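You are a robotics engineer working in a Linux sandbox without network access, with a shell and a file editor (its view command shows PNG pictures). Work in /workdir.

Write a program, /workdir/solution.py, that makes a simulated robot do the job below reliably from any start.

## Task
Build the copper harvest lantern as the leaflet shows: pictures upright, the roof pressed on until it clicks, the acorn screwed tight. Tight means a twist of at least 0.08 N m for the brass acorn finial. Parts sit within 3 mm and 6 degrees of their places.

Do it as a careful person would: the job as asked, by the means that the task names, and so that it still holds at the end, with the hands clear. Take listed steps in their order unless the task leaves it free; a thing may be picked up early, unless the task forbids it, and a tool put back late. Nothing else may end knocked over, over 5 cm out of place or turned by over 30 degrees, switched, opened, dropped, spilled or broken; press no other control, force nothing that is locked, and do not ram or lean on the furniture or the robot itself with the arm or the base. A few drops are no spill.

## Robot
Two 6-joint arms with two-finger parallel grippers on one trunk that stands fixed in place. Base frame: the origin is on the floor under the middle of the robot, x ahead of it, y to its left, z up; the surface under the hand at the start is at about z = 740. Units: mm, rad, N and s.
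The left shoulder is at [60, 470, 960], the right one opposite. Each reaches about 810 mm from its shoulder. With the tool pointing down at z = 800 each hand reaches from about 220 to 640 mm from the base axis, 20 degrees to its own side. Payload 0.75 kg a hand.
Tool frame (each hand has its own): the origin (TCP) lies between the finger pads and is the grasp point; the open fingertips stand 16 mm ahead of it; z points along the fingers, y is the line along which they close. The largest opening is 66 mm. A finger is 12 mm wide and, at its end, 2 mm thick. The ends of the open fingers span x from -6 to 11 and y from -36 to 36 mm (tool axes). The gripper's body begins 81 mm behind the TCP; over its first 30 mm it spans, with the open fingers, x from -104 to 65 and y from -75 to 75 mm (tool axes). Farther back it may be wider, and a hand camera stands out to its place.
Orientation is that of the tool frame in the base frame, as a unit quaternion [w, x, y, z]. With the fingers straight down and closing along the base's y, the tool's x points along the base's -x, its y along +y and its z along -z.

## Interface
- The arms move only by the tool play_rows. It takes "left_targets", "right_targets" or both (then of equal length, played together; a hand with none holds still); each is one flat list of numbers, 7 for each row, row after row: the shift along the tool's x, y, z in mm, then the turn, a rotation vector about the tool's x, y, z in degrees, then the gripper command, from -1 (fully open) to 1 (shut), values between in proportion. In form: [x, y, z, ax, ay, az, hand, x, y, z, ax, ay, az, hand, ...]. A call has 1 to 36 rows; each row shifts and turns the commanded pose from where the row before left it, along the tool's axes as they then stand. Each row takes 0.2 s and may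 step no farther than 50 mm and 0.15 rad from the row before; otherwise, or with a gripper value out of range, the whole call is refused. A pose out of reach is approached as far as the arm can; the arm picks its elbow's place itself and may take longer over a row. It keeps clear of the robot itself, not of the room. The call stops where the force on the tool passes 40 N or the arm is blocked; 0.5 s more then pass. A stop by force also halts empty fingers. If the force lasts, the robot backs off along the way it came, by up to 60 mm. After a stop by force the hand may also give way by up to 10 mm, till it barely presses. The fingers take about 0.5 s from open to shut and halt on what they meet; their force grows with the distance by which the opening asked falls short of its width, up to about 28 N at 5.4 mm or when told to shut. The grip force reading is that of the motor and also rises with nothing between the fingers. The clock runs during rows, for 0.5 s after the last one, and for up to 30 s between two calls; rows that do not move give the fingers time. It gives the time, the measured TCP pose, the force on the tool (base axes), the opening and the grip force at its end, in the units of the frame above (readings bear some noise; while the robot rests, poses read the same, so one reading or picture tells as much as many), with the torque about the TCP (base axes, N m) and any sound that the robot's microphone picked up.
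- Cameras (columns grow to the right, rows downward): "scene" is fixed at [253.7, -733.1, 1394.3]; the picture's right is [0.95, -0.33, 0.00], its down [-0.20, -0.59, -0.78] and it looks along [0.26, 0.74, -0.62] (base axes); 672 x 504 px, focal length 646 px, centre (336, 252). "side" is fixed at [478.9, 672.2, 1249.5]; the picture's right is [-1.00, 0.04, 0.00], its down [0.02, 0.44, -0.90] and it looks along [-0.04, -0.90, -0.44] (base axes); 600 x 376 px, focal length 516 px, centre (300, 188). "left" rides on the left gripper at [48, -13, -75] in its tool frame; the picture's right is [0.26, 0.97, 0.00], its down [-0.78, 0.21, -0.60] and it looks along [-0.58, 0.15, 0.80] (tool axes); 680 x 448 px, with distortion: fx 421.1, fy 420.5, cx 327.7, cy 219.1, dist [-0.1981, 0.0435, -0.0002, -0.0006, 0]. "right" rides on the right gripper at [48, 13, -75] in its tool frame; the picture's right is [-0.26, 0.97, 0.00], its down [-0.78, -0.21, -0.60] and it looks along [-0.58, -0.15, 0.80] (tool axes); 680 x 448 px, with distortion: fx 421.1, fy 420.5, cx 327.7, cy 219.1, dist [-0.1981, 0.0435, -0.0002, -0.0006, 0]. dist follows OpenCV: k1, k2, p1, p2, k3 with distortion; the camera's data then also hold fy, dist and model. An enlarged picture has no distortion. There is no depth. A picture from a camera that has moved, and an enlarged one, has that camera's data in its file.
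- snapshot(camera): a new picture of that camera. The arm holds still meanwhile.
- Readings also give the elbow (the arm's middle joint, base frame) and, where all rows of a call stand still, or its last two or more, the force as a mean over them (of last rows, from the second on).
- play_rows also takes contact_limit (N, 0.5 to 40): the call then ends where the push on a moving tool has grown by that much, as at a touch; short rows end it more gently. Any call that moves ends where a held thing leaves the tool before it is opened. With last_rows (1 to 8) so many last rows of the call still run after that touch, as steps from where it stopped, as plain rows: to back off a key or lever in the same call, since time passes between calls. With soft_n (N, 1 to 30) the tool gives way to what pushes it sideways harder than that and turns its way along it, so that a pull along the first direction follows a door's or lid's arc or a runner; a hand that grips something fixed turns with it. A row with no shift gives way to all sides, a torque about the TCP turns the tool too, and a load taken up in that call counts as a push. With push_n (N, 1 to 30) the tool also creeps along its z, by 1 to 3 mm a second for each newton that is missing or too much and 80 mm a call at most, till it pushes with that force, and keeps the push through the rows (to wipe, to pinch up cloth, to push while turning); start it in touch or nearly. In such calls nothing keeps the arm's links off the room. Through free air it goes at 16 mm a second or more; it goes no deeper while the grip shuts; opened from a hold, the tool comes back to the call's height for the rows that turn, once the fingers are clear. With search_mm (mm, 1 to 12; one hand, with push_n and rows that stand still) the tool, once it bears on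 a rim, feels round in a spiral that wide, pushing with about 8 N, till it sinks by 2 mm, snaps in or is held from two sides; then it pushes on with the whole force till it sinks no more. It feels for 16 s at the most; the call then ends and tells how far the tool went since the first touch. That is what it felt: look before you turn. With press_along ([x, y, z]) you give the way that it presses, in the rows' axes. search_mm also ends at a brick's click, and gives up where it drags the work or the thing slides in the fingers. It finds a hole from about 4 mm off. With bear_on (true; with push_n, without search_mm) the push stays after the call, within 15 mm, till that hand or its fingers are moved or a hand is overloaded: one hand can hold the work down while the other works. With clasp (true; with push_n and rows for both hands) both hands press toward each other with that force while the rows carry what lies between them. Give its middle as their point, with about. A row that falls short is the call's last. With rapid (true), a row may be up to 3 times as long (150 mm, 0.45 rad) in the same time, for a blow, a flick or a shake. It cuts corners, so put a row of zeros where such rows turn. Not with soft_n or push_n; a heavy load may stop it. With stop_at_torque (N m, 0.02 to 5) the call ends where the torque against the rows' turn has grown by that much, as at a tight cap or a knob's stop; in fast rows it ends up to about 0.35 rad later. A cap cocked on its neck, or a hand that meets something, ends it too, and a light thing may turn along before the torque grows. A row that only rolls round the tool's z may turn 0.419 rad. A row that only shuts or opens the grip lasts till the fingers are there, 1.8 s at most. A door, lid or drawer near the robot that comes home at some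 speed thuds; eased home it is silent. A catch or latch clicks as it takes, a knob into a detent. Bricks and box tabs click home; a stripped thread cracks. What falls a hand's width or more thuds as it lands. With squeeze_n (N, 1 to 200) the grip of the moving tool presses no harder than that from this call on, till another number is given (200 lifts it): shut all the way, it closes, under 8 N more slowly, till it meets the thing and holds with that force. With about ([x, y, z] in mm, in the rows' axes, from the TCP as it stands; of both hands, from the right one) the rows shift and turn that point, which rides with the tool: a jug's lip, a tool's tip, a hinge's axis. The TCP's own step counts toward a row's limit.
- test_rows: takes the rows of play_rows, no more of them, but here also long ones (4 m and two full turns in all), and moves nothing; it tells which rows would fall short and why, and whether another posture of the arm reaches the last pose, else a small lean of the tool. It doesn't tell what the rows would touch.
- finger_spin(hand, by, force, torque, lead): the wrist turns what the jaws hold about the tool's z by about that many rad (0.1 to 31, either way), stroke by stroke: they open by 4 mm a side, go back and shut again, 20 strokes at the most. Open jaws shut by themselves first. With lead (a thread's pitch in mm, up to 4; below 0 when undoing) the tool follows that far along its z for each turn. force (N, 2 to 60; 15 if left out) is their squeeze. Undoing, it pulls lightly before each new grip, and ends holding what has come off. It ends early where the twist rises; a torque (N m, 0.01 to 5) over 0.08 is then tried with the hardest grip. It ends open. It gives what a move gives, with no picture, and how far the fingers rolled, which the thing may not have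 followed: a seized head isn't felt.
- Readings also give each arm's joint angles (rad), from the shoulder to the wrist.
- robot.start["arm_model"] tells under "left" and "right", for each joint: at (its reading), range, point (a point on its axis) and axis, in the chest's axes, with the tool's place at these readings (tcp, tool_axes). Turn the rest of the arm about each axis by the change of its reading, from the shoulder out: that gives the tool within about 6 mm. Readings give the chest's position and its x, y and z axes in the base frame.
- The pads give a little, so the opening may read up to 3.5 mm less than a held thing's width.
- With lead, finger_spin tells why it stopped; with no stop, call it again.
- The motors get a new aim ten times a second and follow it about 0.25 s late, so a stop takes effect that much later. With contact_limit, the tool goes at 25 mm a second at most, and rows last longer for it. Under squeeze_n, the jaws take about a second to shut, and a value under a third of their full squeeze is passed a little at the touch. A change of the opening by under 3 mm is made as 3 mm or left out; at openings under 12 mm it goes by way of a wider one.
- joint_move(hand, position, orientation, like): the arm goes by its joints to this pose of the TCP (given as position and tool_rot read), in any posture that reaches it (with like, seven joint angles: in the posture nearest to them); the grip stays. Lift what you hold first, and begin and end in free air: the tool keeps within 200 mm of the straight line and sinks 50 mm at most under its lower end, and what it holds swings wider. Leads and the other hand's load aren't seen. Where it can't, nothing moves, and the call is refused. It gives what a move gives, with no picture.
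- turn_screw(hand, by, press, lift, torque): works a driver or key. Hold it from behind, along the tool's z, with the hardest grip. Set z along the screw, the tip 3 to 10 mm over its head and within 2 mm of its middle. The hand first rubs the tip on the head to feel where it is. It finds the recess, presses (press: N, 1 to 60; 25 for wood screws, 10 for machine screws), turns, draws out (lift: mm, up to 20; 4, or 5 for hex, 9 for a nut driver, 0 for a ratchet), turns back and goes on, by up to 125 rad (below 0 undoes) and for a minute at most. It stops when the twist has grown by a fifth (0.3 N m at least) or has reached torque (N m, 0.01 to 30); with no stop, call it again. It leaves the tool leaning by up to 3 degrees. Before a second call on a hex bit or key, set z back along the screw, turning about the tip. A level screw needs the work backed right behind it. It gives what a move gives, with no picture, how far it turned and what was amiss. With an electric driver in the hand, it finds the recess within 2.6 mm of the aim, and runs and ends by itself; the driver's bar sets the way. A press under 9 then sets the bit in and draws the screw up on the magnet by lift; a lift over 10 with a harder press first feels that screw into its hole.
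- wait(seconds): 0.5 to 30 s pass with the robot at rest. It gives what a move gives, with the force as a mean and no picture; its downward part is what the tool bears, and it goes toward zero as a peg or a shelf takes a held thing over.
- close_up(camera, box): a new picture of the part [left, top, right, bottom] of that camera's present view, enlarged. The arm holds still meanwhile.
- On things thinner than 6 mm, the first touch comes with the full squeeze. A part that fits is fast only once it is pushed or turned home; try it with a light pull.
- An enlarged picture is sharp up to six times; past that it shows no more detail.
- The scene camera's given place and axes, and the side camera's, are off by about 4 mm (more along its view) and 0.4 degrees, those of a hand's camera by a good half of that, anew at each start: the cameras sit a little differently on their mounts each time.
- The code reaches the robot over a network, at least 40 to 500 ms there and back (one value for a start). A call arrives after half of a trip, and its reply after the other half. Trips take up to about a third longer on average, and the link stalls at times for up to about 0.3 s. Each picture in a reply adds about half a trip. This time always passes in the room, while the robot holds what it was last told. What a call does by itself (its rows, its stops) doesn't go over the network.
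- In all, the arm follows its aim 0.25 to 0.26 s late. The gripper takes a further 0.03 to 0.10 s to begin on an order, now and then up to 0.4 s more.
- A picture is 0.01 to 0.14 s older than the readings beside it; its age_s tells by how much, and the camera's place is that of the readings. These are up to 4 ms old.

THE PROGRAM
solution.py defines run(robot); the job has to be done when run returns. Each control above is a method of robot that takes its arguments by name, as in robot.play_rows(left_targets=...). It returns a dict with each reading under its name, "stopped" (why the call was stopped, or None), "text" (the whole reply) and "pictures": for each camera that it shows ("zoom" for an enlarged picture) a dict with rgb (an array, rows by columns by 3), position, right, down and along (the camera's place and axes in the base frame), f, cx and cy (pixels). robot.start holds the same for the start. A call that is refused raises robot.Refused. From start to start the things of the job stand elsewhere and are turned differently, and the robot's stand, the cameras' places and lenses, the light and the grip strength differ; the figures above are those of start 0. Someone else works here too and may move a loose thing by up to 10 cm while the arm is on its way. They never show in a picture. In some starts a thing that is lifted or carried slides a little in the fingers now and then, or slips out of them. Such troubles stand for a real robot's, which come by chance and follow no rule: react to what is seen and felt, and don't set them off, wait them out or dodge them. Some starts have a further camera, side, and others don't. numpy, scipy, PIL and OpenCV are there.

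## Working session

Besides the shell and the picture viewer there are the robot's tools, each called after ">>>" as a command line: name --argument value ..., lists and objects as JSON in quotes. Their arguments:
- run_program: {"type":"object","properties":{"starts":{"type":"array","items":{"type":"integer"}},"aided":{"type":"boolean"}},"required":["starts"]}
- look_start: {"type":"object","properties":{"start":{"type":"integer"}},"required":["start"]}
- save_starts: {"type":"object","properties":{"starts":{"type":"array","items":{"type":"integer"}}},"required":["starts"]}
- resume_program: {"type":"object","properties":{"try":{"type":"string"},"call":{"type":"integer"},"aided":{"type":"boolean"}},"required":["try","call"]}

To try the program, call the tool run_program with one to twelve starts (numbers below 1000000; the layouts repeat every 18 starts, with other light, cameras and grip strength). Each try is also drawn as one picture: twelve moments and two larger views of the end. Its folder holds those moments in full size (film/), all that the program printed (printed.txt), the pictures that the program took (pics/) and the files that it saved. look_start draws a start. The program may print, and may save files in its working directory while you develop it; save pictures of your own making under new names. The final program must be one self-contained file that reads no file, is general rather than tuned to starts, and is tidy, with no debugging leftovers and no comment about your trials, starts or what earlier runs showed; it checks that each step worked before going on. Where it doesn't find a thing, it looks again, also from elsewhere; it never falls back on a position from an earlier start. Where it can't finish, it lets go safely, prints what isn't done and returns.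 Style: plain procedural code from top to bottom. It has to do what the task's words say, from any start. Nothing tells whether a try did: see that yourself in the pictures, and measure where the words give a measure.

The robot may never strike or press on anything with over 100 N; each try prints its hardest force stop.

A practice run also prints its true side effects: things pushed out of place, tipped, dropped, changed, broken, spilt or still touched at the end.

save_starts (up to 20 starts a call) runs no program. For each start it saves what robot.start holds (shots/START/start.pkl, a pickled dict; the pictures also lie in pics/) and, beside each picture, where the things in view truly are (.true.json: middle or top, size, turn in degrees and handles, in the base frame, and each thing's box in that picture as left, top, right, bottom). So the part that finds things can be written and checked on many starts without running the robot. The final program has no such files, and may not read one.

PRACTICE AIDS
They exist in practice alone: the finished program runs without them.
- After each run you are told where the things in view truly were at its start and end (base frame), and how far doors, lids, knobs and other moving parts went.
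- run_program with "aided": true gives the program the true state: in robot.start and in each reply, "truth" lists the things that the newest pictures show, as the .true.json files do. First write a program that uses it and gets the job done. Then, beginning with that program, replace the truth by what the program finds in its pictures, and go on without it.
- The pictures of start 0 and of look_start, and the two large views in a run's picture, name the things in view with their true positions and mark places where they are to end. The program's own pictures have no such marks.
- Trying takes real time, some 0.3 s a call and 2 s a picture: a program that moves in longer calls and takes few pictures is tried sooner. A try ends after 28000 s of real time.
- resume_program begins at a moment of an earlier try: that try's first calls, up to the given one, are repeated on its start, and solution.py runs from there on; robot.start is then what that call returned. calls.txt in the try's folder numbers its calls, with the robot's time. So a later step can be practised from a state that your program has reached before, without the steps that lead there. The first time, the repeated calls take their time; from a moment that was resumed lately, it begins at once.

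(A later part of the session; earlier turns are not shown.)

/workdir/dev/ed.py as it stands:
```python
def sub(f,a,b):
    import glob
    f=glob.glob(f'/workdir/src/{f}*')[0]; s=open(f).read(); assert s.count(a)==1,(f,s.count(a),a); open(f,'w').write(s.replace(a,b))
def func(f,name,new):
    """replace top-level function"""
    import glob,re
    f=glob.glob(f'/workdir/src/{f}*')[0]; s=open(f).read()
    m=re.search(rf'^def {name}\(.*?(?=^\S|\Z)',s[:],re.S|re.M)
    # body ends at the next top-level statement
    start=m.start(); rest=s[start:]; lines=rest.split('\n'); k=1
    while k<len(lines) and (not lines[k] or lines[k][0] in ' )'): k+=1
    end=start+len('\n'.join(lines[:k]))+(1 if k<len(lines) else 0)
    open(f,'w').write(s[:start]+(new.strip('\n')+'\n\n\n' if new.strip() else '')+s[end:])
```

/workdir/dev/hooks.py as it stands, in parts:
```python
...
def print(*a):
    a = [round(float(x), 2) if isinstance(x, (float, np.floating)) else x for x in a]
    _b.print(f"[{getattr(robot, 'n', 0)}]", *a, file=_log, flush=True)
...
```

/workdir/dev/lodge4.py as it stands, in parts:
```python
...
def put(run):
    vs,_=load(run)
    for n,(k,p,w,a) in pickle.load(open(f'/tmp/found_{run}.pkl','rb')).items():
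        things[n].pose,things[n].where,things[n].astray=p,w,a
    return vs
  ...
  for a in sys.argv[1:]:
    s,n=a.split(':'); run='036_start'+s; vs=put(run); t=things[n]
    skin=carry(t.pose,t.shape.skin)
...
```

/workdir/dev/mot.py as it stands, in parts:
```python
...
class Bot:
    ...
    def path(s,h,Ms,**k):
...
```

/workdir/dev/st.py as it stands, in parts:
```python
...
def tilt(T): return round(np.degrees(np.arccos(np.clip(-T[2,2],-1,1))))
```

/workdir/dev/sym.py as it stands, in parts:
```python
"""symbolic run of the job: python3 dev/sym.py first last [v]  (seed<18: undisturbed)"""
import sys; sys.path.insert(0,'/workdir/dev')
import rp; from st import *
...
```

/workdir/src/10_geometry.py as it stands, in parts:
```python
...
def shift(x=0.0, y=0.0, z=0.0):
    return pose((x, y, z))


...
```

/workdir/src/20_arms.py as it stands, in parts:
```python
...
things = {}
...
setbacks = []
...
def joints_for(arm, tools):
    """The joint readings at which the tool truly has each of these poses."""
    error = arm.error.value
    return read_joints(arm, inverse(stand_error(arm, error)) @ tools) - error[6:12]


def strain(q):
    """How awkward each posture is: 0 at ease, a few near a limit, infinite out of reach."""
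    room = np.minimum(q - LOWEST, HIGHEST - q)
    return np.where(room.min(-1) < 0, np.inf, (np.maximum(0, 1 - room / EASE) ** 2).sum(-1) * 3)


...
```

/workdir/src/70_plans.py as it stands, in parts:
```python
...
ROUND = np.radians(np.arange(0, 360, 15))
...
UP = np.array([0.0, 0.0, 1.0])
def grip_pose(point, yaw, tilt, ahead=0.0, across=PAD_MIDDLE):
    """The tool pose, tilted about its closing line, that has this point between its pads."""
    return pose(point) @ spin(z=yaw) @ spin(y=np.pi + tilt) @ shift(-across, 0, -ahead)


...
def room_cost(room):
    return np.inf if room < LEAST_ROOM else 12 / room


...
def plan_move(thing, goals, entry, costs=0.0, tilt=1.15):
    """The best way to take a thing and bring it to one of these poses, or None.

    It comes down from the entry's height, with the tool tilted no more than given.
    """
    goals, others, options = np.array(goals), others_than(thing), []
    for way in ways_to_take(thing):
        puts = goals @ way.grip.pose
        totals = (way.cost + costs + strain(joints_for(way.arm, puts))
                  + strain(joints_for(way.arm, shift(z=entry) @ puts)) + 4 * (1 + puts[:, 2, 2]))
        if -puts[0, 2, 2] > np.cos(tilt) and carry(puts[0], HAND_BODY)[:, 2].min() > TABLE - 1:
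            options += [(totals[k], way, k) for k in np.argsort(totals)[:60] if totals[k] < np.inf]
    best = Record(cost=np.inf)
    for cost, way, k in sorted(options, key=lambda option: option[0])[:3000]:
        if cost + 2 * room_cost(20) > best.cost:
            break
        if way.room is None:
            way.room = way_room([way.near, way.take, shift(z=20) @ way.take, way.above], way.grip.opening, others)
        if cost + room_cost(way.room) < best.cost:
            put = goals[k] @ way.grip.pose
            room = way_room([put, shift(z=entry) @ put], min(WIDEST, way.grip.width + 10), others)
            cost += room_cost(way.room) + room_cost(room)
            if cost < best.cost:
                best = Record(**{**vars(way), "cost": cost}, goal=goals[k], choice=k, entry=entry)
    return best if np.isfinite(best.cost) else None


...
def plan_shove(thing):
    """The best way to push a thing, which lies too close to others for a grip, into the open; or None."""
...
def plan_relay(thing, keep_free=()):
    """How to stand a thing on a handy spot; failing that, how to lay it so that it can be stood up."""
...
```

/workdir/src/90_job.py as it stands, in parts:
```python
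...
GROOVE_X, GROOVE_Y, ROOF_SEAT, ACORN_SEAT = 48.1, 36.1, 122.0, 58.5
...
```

```bash
cd /workdir; pkill -f sym.py; python3 - <<'EOF'
import sys; sys.path.insert(0,'dev')
from ed import *
sub('70','''    best = Record(cost=np.inf)
    for cost, way, k in sorted(options, key=lambda option: option[0])[:3000]:
        if cost + 2 * room_cost(20) > best.cost:
            break
''','''    best, checks = Record(cost=np.inf), 0
    for cost, way, k in sorted(options, key=lambda option: option[0]):
        if cost + 2 * room_cost(20) > best.cost or checks > 2000:
            break
''')
sub('70','''            put = goals[k] @ way.grip.pose
            room =''','''            put, checks = goals[k] @ way.grip.pose, checks + 1
            room =''')
EOF
cat > /tmp/a.py <<'EOF'
import sys; sys.path.insert(0,'/workdir/dev')
from lodge4 import *
def P(a): return a and f'{a.arm.name} {tilt(a.take)} cost {a.cost:.1f}'
for a in '2:acorn 11:ring 14:ring 0:ring 8:ring 6:ring 14:candle 11:acorn 5:acorn'.split():
    s,n=a.split(':'); put('036_start'+s); t=things[n]
    for k in (0,2,3):
        setbacks[:]=[1]*k; t0=time.time(); r=plan_relay(t); t1=time.time(); b=None if r else plan_shove(t)
        print(a,k,f'relay {t1-t0:.0f}s',P(r),f'| shove {time.time()-t1:.0f}s',P(b),b and b.shifts[0].round(),flush=True)
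        if r or b: break
EOF
(timeout 3400 python3 dev/sym.py "[18+18*(k%8)+k for k in range(18)]+[18+18*((k+3)%8)+k for k in range(18)]+[28]" noise > /tmp/s1.txt 2>&1 &) ; python3 /tmp/a.py;  (timeout 3000 python3 dev/sym.py "[18+18*((k+5)%8)+k for k in range(18)]+[18+18*((k+6)%8)+k for k in range(18)]" noise > /tmp/s0.txt 2>&1 &)
```

```text
2:acorn 0 relay 3s None | shove 18s right 10 cost 6.9 [21. 12.  0.]
11:ring 0 relay 2s None | shove 3s None None
11:ring 2 relay 3s right 13 cost 12.7 | shove 0s None None
14:ring 0 relay 3s None | shove 4s None None
14:ring 2 relay 2s right 31 cost 14.0 | shove 0s None None
0:ring 0 relay 7s right 27 cost 7.0 | shove 0s None None
8:ring 0 relay 11s left 28 cost 5.3 | shove 0s None None
6:ring 0 relay 1s None | shove 17s None None
6:ring 2 relay 1s None | shove 18s None None
6:ring 3 relay 1s None | shove 19s None None
14:candle 0 relay 4s right 20 cost 3.3 | shove 0s None None
11:acorn 0 relay 7s right 20 cost 10.6 | shove 0s None None
5:acorn 0 relay 3s None | shove 22s None None
5:acorn 2 relay 3s None | shove 23s None None
5:acorn 3 relay 3s None | shove 25s None None
```

```bash
while pgrep -f sym.py >/dev/null; do sleep 10; done; cut -c1-230 /tmp/s0.txt /tmp/s1.txt | grep -vE "aside [0-5] $"; cat /tmp/s0.txt /tmp/s1.txt | wc -l
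```

```text
Still running in the background as job /tmp/bash_jobs.1000/4bd573505189 (pid 4099).
```

```bash
ps aux | grep "dev/sym.py" | grep -v grep | cut -c1-150; cut -c1-230 /tmp/s0.txt /tmp/s1.txt | grep -vE "aside [0-5] $"; cat /tmp/s0.txt /tmp/s1.txt | wc -l
```

```text
67 13 ok   305s [339. -56.] aside 21  Trouble: no hand can bring the ring to its place.
124 16 ok   61s [381. -95.] aside 6  Trouble: no hand can move the candle. reach_for<take_hold<pick_up:furniture
153 9 ok   64s [287. -89.] aside 7  lower_to<set_in<set_pane_in:frame
28 10 ok   78s [277. -23.] aside 6  Trouble: no hand can move the candle.
142 16 ok   79s [274. -38.] aside 6 
56 2 ok   71s [281. -35.] aside 6 
45 9 ok   95s [288. -91.] aside 6  lower_to<set_in<set_pane_in:frame
99 9 ok   77s [ 287. -108.] aside 5  lower_to<set_in<set_pane_in:frame
28 10 ok   71s [277. -23.] aside 6  Trouble: no hand can move the candle.
73
```

```bash
cd /workdir; grep -c " ok " /tmp/s0.txt /tmp/s1.txt; timeout 550 python3 dev/sym.py "[67]" noise v | cut -c1-140 | head -50
```

```text
/tmp/s0.txt:36
/tmp/s1.txt:37
67 13 ok   272s [339. -56.] aside 21  Trouble: no hand can bring the ring to its place.
frame right [-0. -0.  0.] inf 7.69 [array([440., -20.]), array([280., -30.])] ['candle']
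aside candle left 0 0 [320. 160. 740.] 7.24
DISTURB candle [232.  16. 740.] [ 0. -0.  1.]
Trouble: (moved).
frame right [-0. -0.  0.] inf 6.58 [array([440., -20.]), array([320., -40.])] []
drag frame left [[-122.0, -59.0, 0.0], [-242.0, -79.0, 0.0]] 1.01
frame right [-0. -0.  0.] inf 5.19 [array([328.42, -34.85]), array([330., -50.])] []
drag frame right [[0.0, 0.0, 0.0], [2.0, -15.0, 0.0]] 0.6
frame right [-0. -0.  0.] 6.7 5.31 [array([339.38, -56.33]), array([330., -50.])] []
candle right 0 1.78
aside ring left 0 0 [380. 220. 740.] 11.04
aside ring left 0 0 [320. 220. 740.] 11.04
aside ring left 0 0 [320. 160. 740.] 11.04
aside ring left 0 0 [380. 310. 740.] 11.45
DISTURB ring [316. 171. 740.] [0. 0. 1.]
Trouble: (slipped).
aside ring left 0 0 [380. 310. 740.] 11.41
aside ring left 0 0 [410. 370. 740.] 11.07
aside ring left 0 0 [410. 430. 740.] 11.04
aside ring left 0 0 [470. 430. 740.] 11.04
aside ring left 0 0 [530. 460. 740.] 11.07
aside ring left 0 0 [590. 460. 740.] 11.67
Trouble: no hand can bring the ring to its place.
aside ring left 10 10 [470. 100. 740.] 12.77
aside ring left 0 0 [440. 160. 740.] 11.86
aside ring left 10 10 [380. 160. 740.] 12.51
aside ring left 10 10 [320. 280. 740.] 12.86
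aside ring left 0 0 [470. 370. 740.] 13.34
aside ring left 0 0 [530. 400. 740.] 13.1
Trouble: no hand can bring the ring to its place.
aside ring left 20 20 [440. 220. 740.] 14.15
aside ring left 10 10 [320. 100. 740.] 14.16
aside ring right 20 20 [ 470. -380.  740.] 13.01
ring right 0 6.03
first wide pane right 2 1.93
second wide pane right 10 2.35
second narrow pane right 2 1.08
first narrow pane right 2 1.38
roof left 20 1.21
press right []
aside acorn left 40 57 [260.  70. 740.] 18.75
acorn right 0 5.74
The lantern is built.
```

```bash
cd /workdir; python3 - <<'EOF'
import sys; sys.path.insert(0,'dev')
from ed import *
func('70','lantern_strain','''
def lantern_strain(arm, thing):
    """How awkward it is for this hand to bring a thing over the lantern.

    Except for the acorn, a tilted hand may do; the more often the thing has been moved, the less that is trusted.
    """
    frame, roof = things["frame"], things["roof"]
    base = roof.pose @ shift(z=-ROOF_SEAT) if roof.where == "lantern" else frame.pose
    height, worst = (230, 20) if thing.kind == "acorn" else (205, min(20, 6 + 6 * len(thing.stops)))
    tools = np.array([base @ grip_pose(height * UP, yaw, 0, across=0) for yaw in ROUND])
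    return min(worst, strain(joints_for(arm, tools)).min())
''')
EOF
(timeout 560 python3 dev/sym.py "[67,124,153,142]" noise > /tmp/s0.txt 2>&1 &) ; timeout 560 python3 dev/sym.py "[9,12,13,16,15,17,8,1]" noise > /tmp/s1.txt 2>&1;  cut -c1-200 /tmp/s0.txt /tmp/s1.txt
```

```text
67 13 ok   57s [339. -56.] aside 5 
124 16 ok   56s [381. -95.] aside 6  Trouble: no hand can move the candle.
153 9 ok   57s [287. -89.] aside 7  lower_to<set_in<set_pane_in:frame
9 9 ok   44s [ 282. -107.] aside 4  lower_to<set_in<set_pane_in:frame
12 12 ok   22s [300. 207.] aside 1 
13 13 ok   29s [290. -29.] aside 2 
16 16 ok   25s [380. -80.] aside 2 
15 15 ok   26s [266. -39.] aside 1 
17 17 ok   29s [293. -35.] aside 2 
8 8 ok   24s [276. -24.] aside 3 
1 1 ok   29s [284. -25.] aside 2 
```

```bash
cd /workdir; grep -l "force on the tool" runs/03[2-8]_start*/log.txt runs/034*/printed.txt; cat runs/034_start101/printed.txt | cut -c1-200; grep -n -i -B6 -A3 "force on\|limit" runs/034_start101/calls.txt | cut -c1-150 | head -40
```

```text
runs/038_start5/log.txt
Trouble: the acorn is not where it was.
The lantern is built.
```

```bash
cd /workdir && ls && ls src dev keep runs | head -120 && wc -l src/*.py
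```

```text
dev
keep
pics
runs
shots
solution.py
src
start0
dev:
__pycache__
ac.py
ba.py
build.py
cal2.pkl
cal5.pkl
case.py
cases_old.py
d2.py
d3.py
d4.py
d5.py
d6.py
dbg.py
drops.py
ed.py
ev.py
fit3.pkl
fits.py
hooks.py
ja.py
jb.py
jl.py
keep.py
kin.py
lay
lay.py
lint.py
lodge.py
lodge2.py
lodge3.py
lodge4.py
lodge5.py
mk.sh
mont.py
mot.py
o2.txt
o5.txt
pics.py
pl.py
pl2.py
pl3.py
refine.py
replay.py
rp.py
seat.py
seatcol.py
sh.py
shapes.py
st.py
sum.sh
sv.py
sym.py
t1.py
t10.py
t2.py
t3.py
t4.py
t5.py
t6.py
t7.py
t8.py
t9.py
up.py
vis.py
x_a.py
x_args.py
x_b.py
x_c.py
x_drop.py
x_frame.py
x_seed.py
x_shove.py
x_slip.py
x_survey.py

keep:
final_034.py
src_033
src_034

runs:
002_start16
003_start16
004_start3
005_start3
006_start2
006_start5
007_start2
008_start2
008_start3
009_start2
009_start3
010_start2
010_start3
011_start2
012_start0
012_start1
012_start2
012_start3
012_start4
012_start5
012_start6
012_start7
012_start8
013_start10
013_start11
013_start12
013_start13
013_start14
013_start15
013_start16
013_start17
013_start9
014_start0
014_start3
015_start10
015_start3
015_start5
    91 src/10_geometry.py
   240 src/20_arms.py
   172 src/30_shapes.py
   413 src/40_vision.py
    91 src/45_lodged.py
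   182 src/50_clearance.py
   144 src/60_survey.py
   346 src/70_plans.py
   228 src/75_tracking.py
   196 src/80_handling.py
   371 src/90_job.py
  2474 total
```

```bash
cd /workdir && cat src/45_lodged.py && cat dev/x_seed.py dev/x_slip.py && cat dev/build.py
```

```text
# ---------------------------------------------------------------- finding what has fallen onto other things

LEVELS = np.arange(TABLE, TABLE + 175, CELL)
PALETTE_FROM, PALETTE_STEP, PALETTE_SIZE = np.array([-2.4, -0.3, -0.3]), np.array([0.15, 0.06, 0.06]), (22, 32, 32)


def palette_cells(colours):
    cells = np.clip((colours - PALETTE_FROM) / PALETTE_STEP, 0, np.array(PALETTE_SIZE) - 1)
    return tuple(np.moveaxis(cells.astype(int), -1, 0))


def colours_at(views, points, others):
    """The colours that the views show at those of the points that the other things do not hide."""
    colours = [sample(tint(view), pixels(view, points))[0, in_sight(view, points, others)] for view in views]
    return np.vstack([np.empty((0, 3))] + colours)


def learn_colours(views):
    """Notes for each thing how far each colour speaks for it (0 to 1), and not for the table or another thing."""
    def palette(points, others):
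        counts = np.zeros(PALETTE_SIZE)
        np.add.at(counts, palette_cells(colours_at(views, points, others)), 1)
        return ndimage.gaussian_filter(counts / (1 + counts.sum()), 1)

    palettes = {name: palette(carry(thing.pose, some_body_points(thing.shape, 600)), others_than(thing))
                for name, thing in things.items()}
    palettes["table"] = 3 * palette(TABLE_POINTS[::5], things.values())
    for name, thing in things.items():
        rival = np.max([counts for other, counts in palettes.items() if other != name], axis=0)
        thing.palette = (palettes[name] / (palettes[name] + rival + 1e-4)).astype(np.float32)


def own_colour(views, thing):
    """How far the colours within a thing's outline speak for it (0 to 1)."""
    colours = colours_at(views, carry(thing.pose, some_body_points(thing.shape, 200)), others_than(thing))
    return thing.palette[palette_cells(colours)].sum() / (len(colours) + 10)


def depth_map(view, others):
    """For each pixel, how far the line of sight is free of the robot and of these things."""
    points = np.vstack([carry(other.pose, other.shape.body) for other in others])
    points = points[in_picture(view, pixels(view, points))]
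    depths = 2000 * (1 - view.robot)
    np.minimum.at(depths, tuple(pixels(view, points).astype(int).T[::-1]), length(points - view.pose[:3, 3]))
    return cv2.erode(depths, np.ones((3, 3)))


def colour_field(thing, views):
    """For each cell of the space over the table, how far the views that see it speak for the thing."""
    others = [other for other in others_than(thing) if not other.astray]
    votes, voters = np.zeros((2, len(AREA_X), len(AREA_Y), len(LEVELS)), np.float32)
    for view in views:
        x, y, z = view.pose[:3, 3]
        image = np.dstack([thing.palette[palette_cells(tint(view))], depth_map(view, others)])
        ground = np.hypot(AREA_X[:, None] - x, AREA_Y - y)
        for k, level in enumerate(LEVELS):
            laid = plane_map(view, image, level)
            seen = laid[..., 1] > np.hypot(ground, level - z)
            votes[..., k] += seen * laid[..., 0]
            voters[..., k] += seen
    return votes / (voters + 2)


def likely_lodgings(thing, views, count=10, tries=800):
    """The poses, at any height and slant, at which most of a round thing's body would show its colours."""
    shape, field, corner = thing.shape, colour_field(thing, views), np.array([AREA_X[0], AREA_Y[0], TABLE])
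    body = some_body_points(shape, 80) - shape.centre

    def scores(centres, turns):
        points = centres[:, None] + body @ turns.transpose(0, 2, 1)
        return ndimage.map_coordinates(field, ((points - corner) / CELL).T, order=1).mean(0)

    seeds = chance.choice(np.argpartition(-field.ravel(), 1500)[:1500], tries)
    turns = Rotation.from_quat(chance.normal(size=(tries, 4))).as_matrix()
    centres = corner + CELL * np.transpose(np.unravel_index(seeds, field.shape)) - turns @ body[0]
    best = scores(centres, turns)
    for spread in np.geomspace(9, 1, 70):
        new_centres = centres + chance.normal(0, spread, (tries, 3))
        new_turns = Rotation.from_rotvec(chance.normal(0, spread / 20, (tries, 3))).as_matrix() @ turns
        new = scores(new_centres, new_turns)
        better = new > best
        centres[better], turns[better], best[better] = new_centres[better], new_turns[better], new[better]
    places = []
    for k, sign in product(np.argsort(-best)[:200], SIGNS):
        x, y, z = sign * turns[k, :, 2]
        place = pose(centres[k]) @ spin(z=np.arctan2(y, x)) @ spin(y=np.arctan2(np.hypot(x, y), z)) @ pose(-shape.centre)
        if (z > 0 or thing.kind != "ring") and not any(alike(shape, place, other, 8, 0.4) for other in places):
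            places.append(place)
    return places[:count]




SEED, EXTRA = 0, ()


# dev: lets chosen parts fall once on their way to the lantern, to exercise the recovery
_dice = np.random.default_rng(int(os.getcwd().split("start")[-1]) + SEED)
_to_drop = {k for k in ("candle", "ring", "acorn") if _dice.random() < 0.75} | {k for k in EXTRA if _dice.random() < 0.3}
_follow = follow
def follow(arm, path, free=True, **options):
    import sys
    if (arm.load is not None and arm.load.kind in _to_drop and sys._getframe(1).f_code.co_name == "travel"
            and sys._getframe(2).f_code.co_name == "bring_over_seat"):
        _to_drop.discard(arm.load.kind)
        _follow(arm, path[:max(1, int(len(path) * _dice.random() ** 0.7))], free=False)
        print("DROP", arm.load.name, middle(arm.load), "frame", things["frame"].pose[:2, 3])
        load, arm.load = arm.load, None
        set_jaws(arm, WIDEST); pause(1); set_jaws(arm, 0); pause(1)
        arm.load = load
        raise Trouble("staged slip")
    return _follow(arm, path, free, **options)
import glob,sys,re
parts=[open(f).read() for f in sorted(glob.glob('/workdir/src/[0-9]*.py'))]
s=''.join(parts)
if 'final' not in sys.argv:
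    extra=[open('/workdir/dev/'+a+'.py').read() for a in sys.argv[1:]]
    s='import os; os.environ["OMP_NUM_THREADS"]=os.environ["OPENBLAS_NUM_THREADS"]="1"\n'+s+''.join(extra)+open('/workdir/dev/hooks.py').read()
else:
    debug=re.compile(r'^\s*(print\("   |print\("(drag|aside|frame|press)",|print\(thing\.name|NOTE\(|KEEP\(|SAVE\(|CASE\()|# dev$')
    s='\n'.join(l for l in s.split('\n') if not debug.search(l)).rstrip()+'\n'
open('/workdir/solution.py','w').write(s); print(len(s.splitlines()),'lines')
```

```bash
cd /workdir && cat src/90_job.py
```

```text
# ---------------------------------------------------------------- the steps of the job

GROOVE_X, GROOVE_Y, ROOF_SEAT, ACORN_SEAT = 48.1, 36.1, 122.0, 58.5
SEATS = {
    "candle": Record(base="frame", places=[shift(z=BASE_TOP)], yaws=ROUND, gate=COLLAR_TOP - BASE_TOP, entry=126),
    "ring": Record(base="frame", places=[shift(z=COLLAR_TOP)], yaws=ROUND, gate=67, entry=120),
    "wide": Record(base="frame", places=[shift(0, side * GROOVE_Y, BASE_TOP) for side in SIGNS], yaws=QUARTERS[::2],
                   gate=POST_TOP - BASE_TOP, entry=126),
    "narrow": Record(base="frame", places=[shift(side * GROOVE_X, 0, BASE_TOP) for side in SIGNS], yaws=QUARTERS[1::2],
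                     gate=POST_TOP - BASE_TOP, entry=126),
    "roof": Record(base="frame", places=[shift(z=ROOF_SEAT)], yaws=QUARTERS[::2], gate=POST_TOP - ROOF_SEAT, entry=30),
    "acorn": Record(base="roof", places=[shift(z=ACORN_SEAT)], yaws=ROUND, gate=STUD_TOP - ACORN_SEAT, entry=28)}
STROKE_END, PITCH, TIGHT = 2.65, 0.8, 0.105


def bring_frame_near():
    """Slides the frame to where a hand can work on it from straight above and the other can watch."""
    frame, holder = things["frame"], things["holder"]
    hand, holder_shift = plan_holder()
    content = 1.0
    for _ in range(8):
        costs = work_spot_costs(hand, swept(holder, [holder_shift]))
        cost, way, in_the_way = plan_way(frame, costs, [holder], loose_things())
        print("frame", hand.name, holder_shift, costs[spot_cells(frame.pose[:2, 3])], cost, way, [t.name for t in in_the_way])
        if costs[spot_cells(frame.pose[:2, 3])] <= cost + content:
            frame.home = frame.pose
            return
        shifts = [np.r_[end - frame.pose[:2, 3], 0] for end in way]
        if in_the_way:
            move_aside(in_the_way[0], [swept(frame, shifts), swept(holder, [holder_shift])])
            continue
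        handles = [frame] + [thing for thing in riders(frame) if thing.kind in PANE_HALF]
        for part, handle in product((shifts, [shifts[0], (shifts[0] + shifts[1]) / 2], shifts[:1]), handles):
            plan = plan_drag(handle, part, [holder, *riders(holder), *loose_things()])
            if plan is not None:
                drag(plan, frame)
                content += 1.0
                break
    raise Trouble("the frame cannot be brought near")


def is_displaced(thing, distance):
    return thing.home is not None and length((thing.home - thing.pose)[:2, 3]) > distance


def slide_holder(step):
    """Slides the holder, square to its slots, by the pane that is to go in last."""
    holder = things["holder"]
    ground = swept(holder, [step])
    for thing in loose_things():
        if length(ground[:, None] - footprint(thing)).min() < 20:
            move_aside(thing, [ground])
    others = [thing for thing in things.values() if thing.where != "holder" and thing is not holder]
    plan = plan_drag(next_panes()[-1], [step], others)
    if plan is None:
        raise Trouble("no hand can slide the holder")
    drag(plan, holder)


def bring_holder_near():
    step = plan_holder()[1]
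    if step.any():
        slide_holder(step)


def put_holder_back():
    holder = things["holder"]
    if is_displaced(holder, 30):
        normal = holder.pose[:3, 1] * (1, 1, 0)
        slide_holder(normal * (normal @ (holder.home - holder.pose)[:3, 3]))


def next_panes():
    """The panes that are not in the lantern yet: the wide ones first, and the far one of each kind first."""
    panes = [thing for thing in things.values() if thing.kind in PANE_HALF and thing.where != "lantern"]
    return sorted(panes, key=lambda pane: (pane.kind == "narrow", pane.where != "hand", -pane.pose[0, 3]))


def free_seats(kind):
    """The poses, in the axes of its base, in which a part of this kind is at home."""
    spec = SEATS[kind]
    taken = [thing.pose[:3, 3] for thing in riders(things["frame"]) if thing.kind == kind]
    return [place @ spin(z=yaw) for place in spec.places for yaw in spec.yaws
            if all(length((things[spec.base].pose @ place)[:3, 3] - spot) > 20 for spot in taken)]


def foot_points(thing, place):
    """Points around the foot of a thing at this pose."""
    low, high = thing.shape.low - 8, thing.shape.high + 8
    return carry(place, np.array(list(product((low[0], high[0]), (low[1], high[1]), (-15, 35)))))


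def bring_over_seat(thing):
    """Takes a part and holds it high over its seat, with the other hand watching; gives hand and seat."""
    spec, seats = SEATS[thing.kind], free_seats(thing.kind)
    base, screwed = things[spec.base], thing.kind == "acorn"
    for _ in range(6):
        plan = plan_move(thing, [base.pose @ seat for seat in seats], spec.entry, tilt=0.08 if screwed else 0.8)
        if plan is not None:
            break
        move_aside(thing)
    else:
        raise Trouble(f"no hand can bring the {thing.name} to its place")
    print(thing.name, plan.arm.name, TILT(plan.take), plan.cost)
    arm, seat, thing.seat = plan.arm, seats[plan.choice], inverse(things["frame"].pose) @ plan.goal
    busy = [shift(z=height) @ plan.goal @ spin(z=yaw) @ plan.grip.pose
            for height in (spec.gate, spec.entry, 0) for yaw in (QUARTERS if screwed else [0])]
    post_watch(arm.other, foot_points(thing, shift(z=spec.gate) @ plan.goal), busy + [plan.near, plan.take, plan.above])
    pick_up(plan)
    travel(arm, joints_for(arm, holding(arm, shift(z=spec.entry) @ base.pose @ seat)))
    return arm, seat


def line_up_over(arm, base, seat, height):
    """Holds a part this high over its seat and corrects it until the pictures show it in line."""
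    thing = arm.load
    for _ in range(4):
        goal = holding(arm, shift(z=height) @ base.pose @ seat)
        expect_free(slide(arm, goal, 12))
        settle(arm, goal, 0.4, thing.held[2, 3])
        measure_load(arm, views_of(foot_points(thing, thing.pose), cameras), base)
        miss = between(shift(z=height) @ base.pose @ seat, thing.pose)
        print("   over", miss * DEG)
        if length(miss[:2]) < 0.7 and length(miss[3:5]) < 0.02 and abs(miss[5]) * thing.shape.turns < 0.018:
            break


def lower_to(arm, place, height, pace):
    """Lowers a part toward this height over a place, and tells how high it gets."""
    expect_free(slide(arm, holding(arm, shift(z=height) @ place), pace, free=False))
    print("   lower", height, between(place, arm.load.pose) * DEG, arm.force, sounds)
    return arm.load.pose[2, 3] - place[2, 3]


def enter(arm, seat, sunk, hover=4):
    """Lowers a part until its foot has sunk so far into its seat; if it lands, lines it up anew."""
    thing, spec = arm.load, SEATS[arm.load.kind]
    base = things[spec.base]
    measure_load(arm, views_of(foot_points(thing, thing.pose), cameras), base)
    for _ in range(5):
        line_up_over(arm, base, seat, spec.gate + hover)
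        if lower_to(arm, base.pose @ seat, spec.gate - sunk - 4, 3) < spec.gate - sunk:
            return
    raise Trouble(f"the {thing.name} does not go in")


def set_in(thing):
    """Sets a part into its seat in the frame, and sees that it sits there.

    The ring has play around the candle, so it is centred and let go just over its seat.
    """
    if thing.where == "lantern":
        return
    frame = things["frame"]
    arm, seat = bring_over_seat(thing)
    enter(arm, seat, 3.5)
    if thing.kind == "ring":
        lower_to(arm, frame.pose @ seat, 4, 8)
        settle(arm, holding(arm, shift(z=1.5) @ frame.pose @ seat), 0.35)
    elif lower_to(arm, frame.pose @ seat, -3, 8) > 2.5:
        measure_load(arm, views_of(carry(thing.pose, thing.shape.skin), cameras), frame)
        if lower_to(arm, frame.pose @ seat, -7, 3) > 2.5:
            raise Trouble(f"the {thing.name} does not go all the way down")
    print("   let go", between(frame.pose @ seat, thing.pose) * DEG)
    let_go(arm, "lantern")
    thing.pose = frame.pose @ seat
    withdraw(arm, UP * max(40, TABLE + POST_TOP + 35 - tool_pose(arm)[2, 3]))
    views = views_of(carry(thing.pose, thing.shape.skin), cameras)
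    refit(views, [frame], FINE)
    KEEP(views)
    if not sits_at(views, thing, thing.pose):
        lose_track(thing)
        raise Trouble(f"the {thing.name} does not sit in its place")


def set_pane_in(left_over):
    if len(next_panes()) > left_over:
        set_in(next_panes()[0])


def press_roof():
    """Presses the roof down with both fingertips on its chimney, harder and harder until it clicks."""
    roof, choices = things["roof"], []
    for arm, yaw in product(arms.values(), ROUND):
        tool = roof.pose @ grip_pose((0, 0, CHIMNEY_TOP), yaw, 0, FINGERTIP)
        crosswise = abs(unit(tool[:2, 3] - arm.shoulder[:2]) @ tool[:2, 1])
        choices.append((strain(joints_for(arm, shift(z=40) @ tool)) + 3 * crosswise, arm, tool))
    _, arm, tool = min(choices, key=lambda choice: choice[0])
    print("press", arm.name, sounds)
    make_way(arm, [tool, shift(z=40) @ tool])
    travel(arm, joints_for(arm, shift(z=40) @ tool))
    grip = inverse(roof.pose) @ tool
    look_at(arm, roof)
    arm.asked = 15.0
    expect_free(slide(arm, shift(z=15) @ roof.pose @ grip))
    settle(arm, shift(z=15) @ roof.pose @ grip, 1.0)
    expect_free(slide(arm, shift(z=2) @ roof.pose @ grip, 4, free=False))
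    for force in (10, 17, 24, 30, 30):
        if not has_clicked():
            play(arm, [arm.aim] * 8, push_n=force)
            lose_aim(arm)
            print("   push", force, between(roof.pose @ grip, tool_pose(arm)) * DEG, arm.force, sounds)
    withdraw(arm, 50 * UP)
    look_at(arm, roof)
    if not has_clicked():
        raise Trouble("the roof does not click")


def has_clicked():
    return any("snap" in sound or "click" in sound for sound in sounds)


def put_roof_on():
    if things["roof"].where != "lantern":
        sounds.clear()
        set_in(things["roof"])
    if not has_clicked():
        press_roof()


def roll_to_start(arm):
    expect_free(roll(arm, -STROKE_END - arm.side * arm.q[5]))


def set_acorn_on():
    """Sets the acorn on the stud and gives it a first stroke, bearing down a little so that its thread takes."""
    acorn, roof = things["acorn"], things["roof"]
    arm, seat = bring_over_seat(acorn)
    roll_to_start(arm)
    seat = seat @ spin(z=heading(inverse(roof.pose @ seat) @ acorn.pose))
    for _ in range(5):
        enter(arm, seat, -1.5, 8)
        measure_load(arm, views_of(foot_points(acorn, acorn.pose), cameras), roof)
        print("   landed", between(roof.pose @ seat, acorn.pose) * DEG)
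        if length(between(roof.pose @ seat, acorn.pose)[:2]) < 1.5:
            break
        expect_free(slide(arm, shift(z=10) @ tool_pose(arm), 4, free=False))
    else:
        raise Trouble("the acorn does not land on the stud")
    landed, press = acorn.pose[2, 3], 3.0
    for _ in range(5):
        expect_free(play(arm, [arm.aim @ shift(z=press)]))
        expect_free(roll(arm, 0.4 * STROKE_END, 0.1))
        press = 2.5 * (acorn.pose[2, 3] > landed + 0.2)
        NOTE(f"{acorn.pose[2, 3] - landed:.1f}")
    print("   started", NOTES())
    let_go(arm, "lantern", 14)
    acorn.hand, acorn.twists = arm, []


def acorn_grip(arm):
    """The tool's pose around the acorn on its stud, turned as the tool is now."""
    return pose(things["acorn"].pose[:3, 3] + (FINGERTIP + 4) * UP) @ spin(z=heading(tool_pose(arm))) @ spin(x=np.pi)


def extra_twist(acorn, count):
    """By how much the last twists exceed that of the free run, which is mostly the joint's friction."""
    return np.mean(acorn.twists[-count:]) - np.median(acorn.twists) if len(acorn.twists) > 8 else 0.0


def stroke(arm, acorn):
    """Turns the acorn as far as the wrist goes; tells whether it has got tight.

    As the twist rises the steps get short and bear down, so that the lantern does not turn along.
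    """
    pressed = 0.0
    while arm.side * arm.q[5] < STROKE_END - 0.1:
        step, press = (0.1, 0.8 * (pressed < 8)) if extra_twist(acorn, 1) > 0.4 * TIGHT else (0.3, 0.0)
        expect_free(play(arm, [arm.aim @ shift(z=press) @ spin(z=step)]))
        acorn.twists.append(arm.torque[2])
        acorn.pose[2, 3] -= PITCH * step / (2 * np.pi)
        pressed += press
        NOTE(f"{arm.torque[2]:.2f}")
        if extra_twist(acorn, 3) > 1.35 * TIGHT or extra_twist(acorn, 8) > TIGHT:
            return True
    return False


def screw_acorn_tight():
    """Screws the acorn on, stroke by stroke, and sees that it sits down on the chimney."""
    acorn, roof = things["acorn"], things["roof"]
    if acorn.where != "lantern":
        set_acorn_on()
    arm = acorn.hand
    if length((tool_pose(arm) - acorn_grip(arm))[:3, 3]) > 12:
        travel(arm, joints_for(arm, shift(z=45) @ acorn_grip(arm)))
        look_at(arm, acorn)
    for _ in range(12):
        roll_to_start(arm)
        acorn.pose[2, 3] = max(acorn.pose[2, 3], roof.pose[2, 3] + CHIMNEY_TOP)
        settle(arm, acorn_grip(arm), 0.6)
        shut_on(arm, acorn, [acorn.width])
        tight = stroke(arm, acorn)
        print("   stroke", len(acorn.twists), NOTES().replace(" |", ""), carry(inverse(roof.pose), tool_pose(arm)[:3, 3]), extra_twist(acorn, 3))
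        acorn.pose[:2, 3] = tool_pose(arm)[:2, 3]
        ease_off(arm)
        set_jaws(arm, acorn.width + 14)
        if tight:
            break
    else:
        raise Trouble("the acorn does not get tight")
    withdraw(arm, 60 * UP)
    views = look_around()
    before = things["frame"].pose  # dev
    find_again(things["frame"], views)
    print("   lantern moved", between(before, things["frame"].pose) * DEG)
    views = best_views(acorn, views, 5)
    locate(views, roof)
    KEEP(views)
    if not sits_at(views, acorn, roof.pose @ shift(z=ACORN_SEAT)):
        raise Trouble("the acorn does not sit down on the chimney")


# ---------------------------------------------------------------- the job

STEPS = (("bring the frame near", bring_frame_near),
         ("set the candle in its socket", lambda: set_in(things["candle"])),
         ("lay the berry ring over the candle", lambda: set_in(things["ring"])),
         ("bring the panes in reach", bring_holder_near),
         ("slide the first pumpkin pane in", lambda: set_pane_in(3)),
         ("slide the second pumpkin pane in", lambda: set_pane_in(2)),
         ("slide the first leaf pane in", lambda: set_pane_in(1)),
         ("put the holder back", put_holder_back),
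         ("slide the second leaf pane in", lambda: set_pane_in(0)),
         ("press the roof on until it clicks", put_roof_on),
         ("screw the acorn on tight", screw_acorn_tight))


def attempt(step, tries=8):
    """Does a step; after trouble, gets clear, looks again and tries anew."""
    setbacks.clear()
    while True:
        try:
            check_table()
            straighten_up()
            if is_displaced(things["frame"], 15) and things["roof"].where != "lantern":
                bring_frame_near()
            return step()
        except (Trouble, robot.Refused) as trouble:
            print(f"Trouble: {trouble}.")
            setbacks.append(trouble)
            recover()
            if len(setbacks) == tries:
                raise


def leave_tidy():
    """Puts down whatever a hand still holds, on a free spot if it can, and takes both arms clear."""
    for arm in arms.values():
        with suppress(Trouble, robot.Refused):
            if arm.load is not None:
                move_aside(arm.load)
        with suppress(Trouble, robot.Refused):
            if arm.load is not None:
                put_down_here(arm)
            go_to_rest(arm)


def run(the_robot):
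    meet_robot(the_robot)
    to_do = list(STEPS)
    try:
        survey()
        while to_do:
            SAVE(len(STEPS) - len(to_do))
            attempt(to_do[0][1])
            del to_do[0]
    except (Trouble, robot.Refused) as trouble:
        print(f"Giving up: {trouble}.")
    leave_tidy()
    print("Not done: " + "; ".join(name for name, _ in to_do) + "." if to_do else "The lantern is built.")
```

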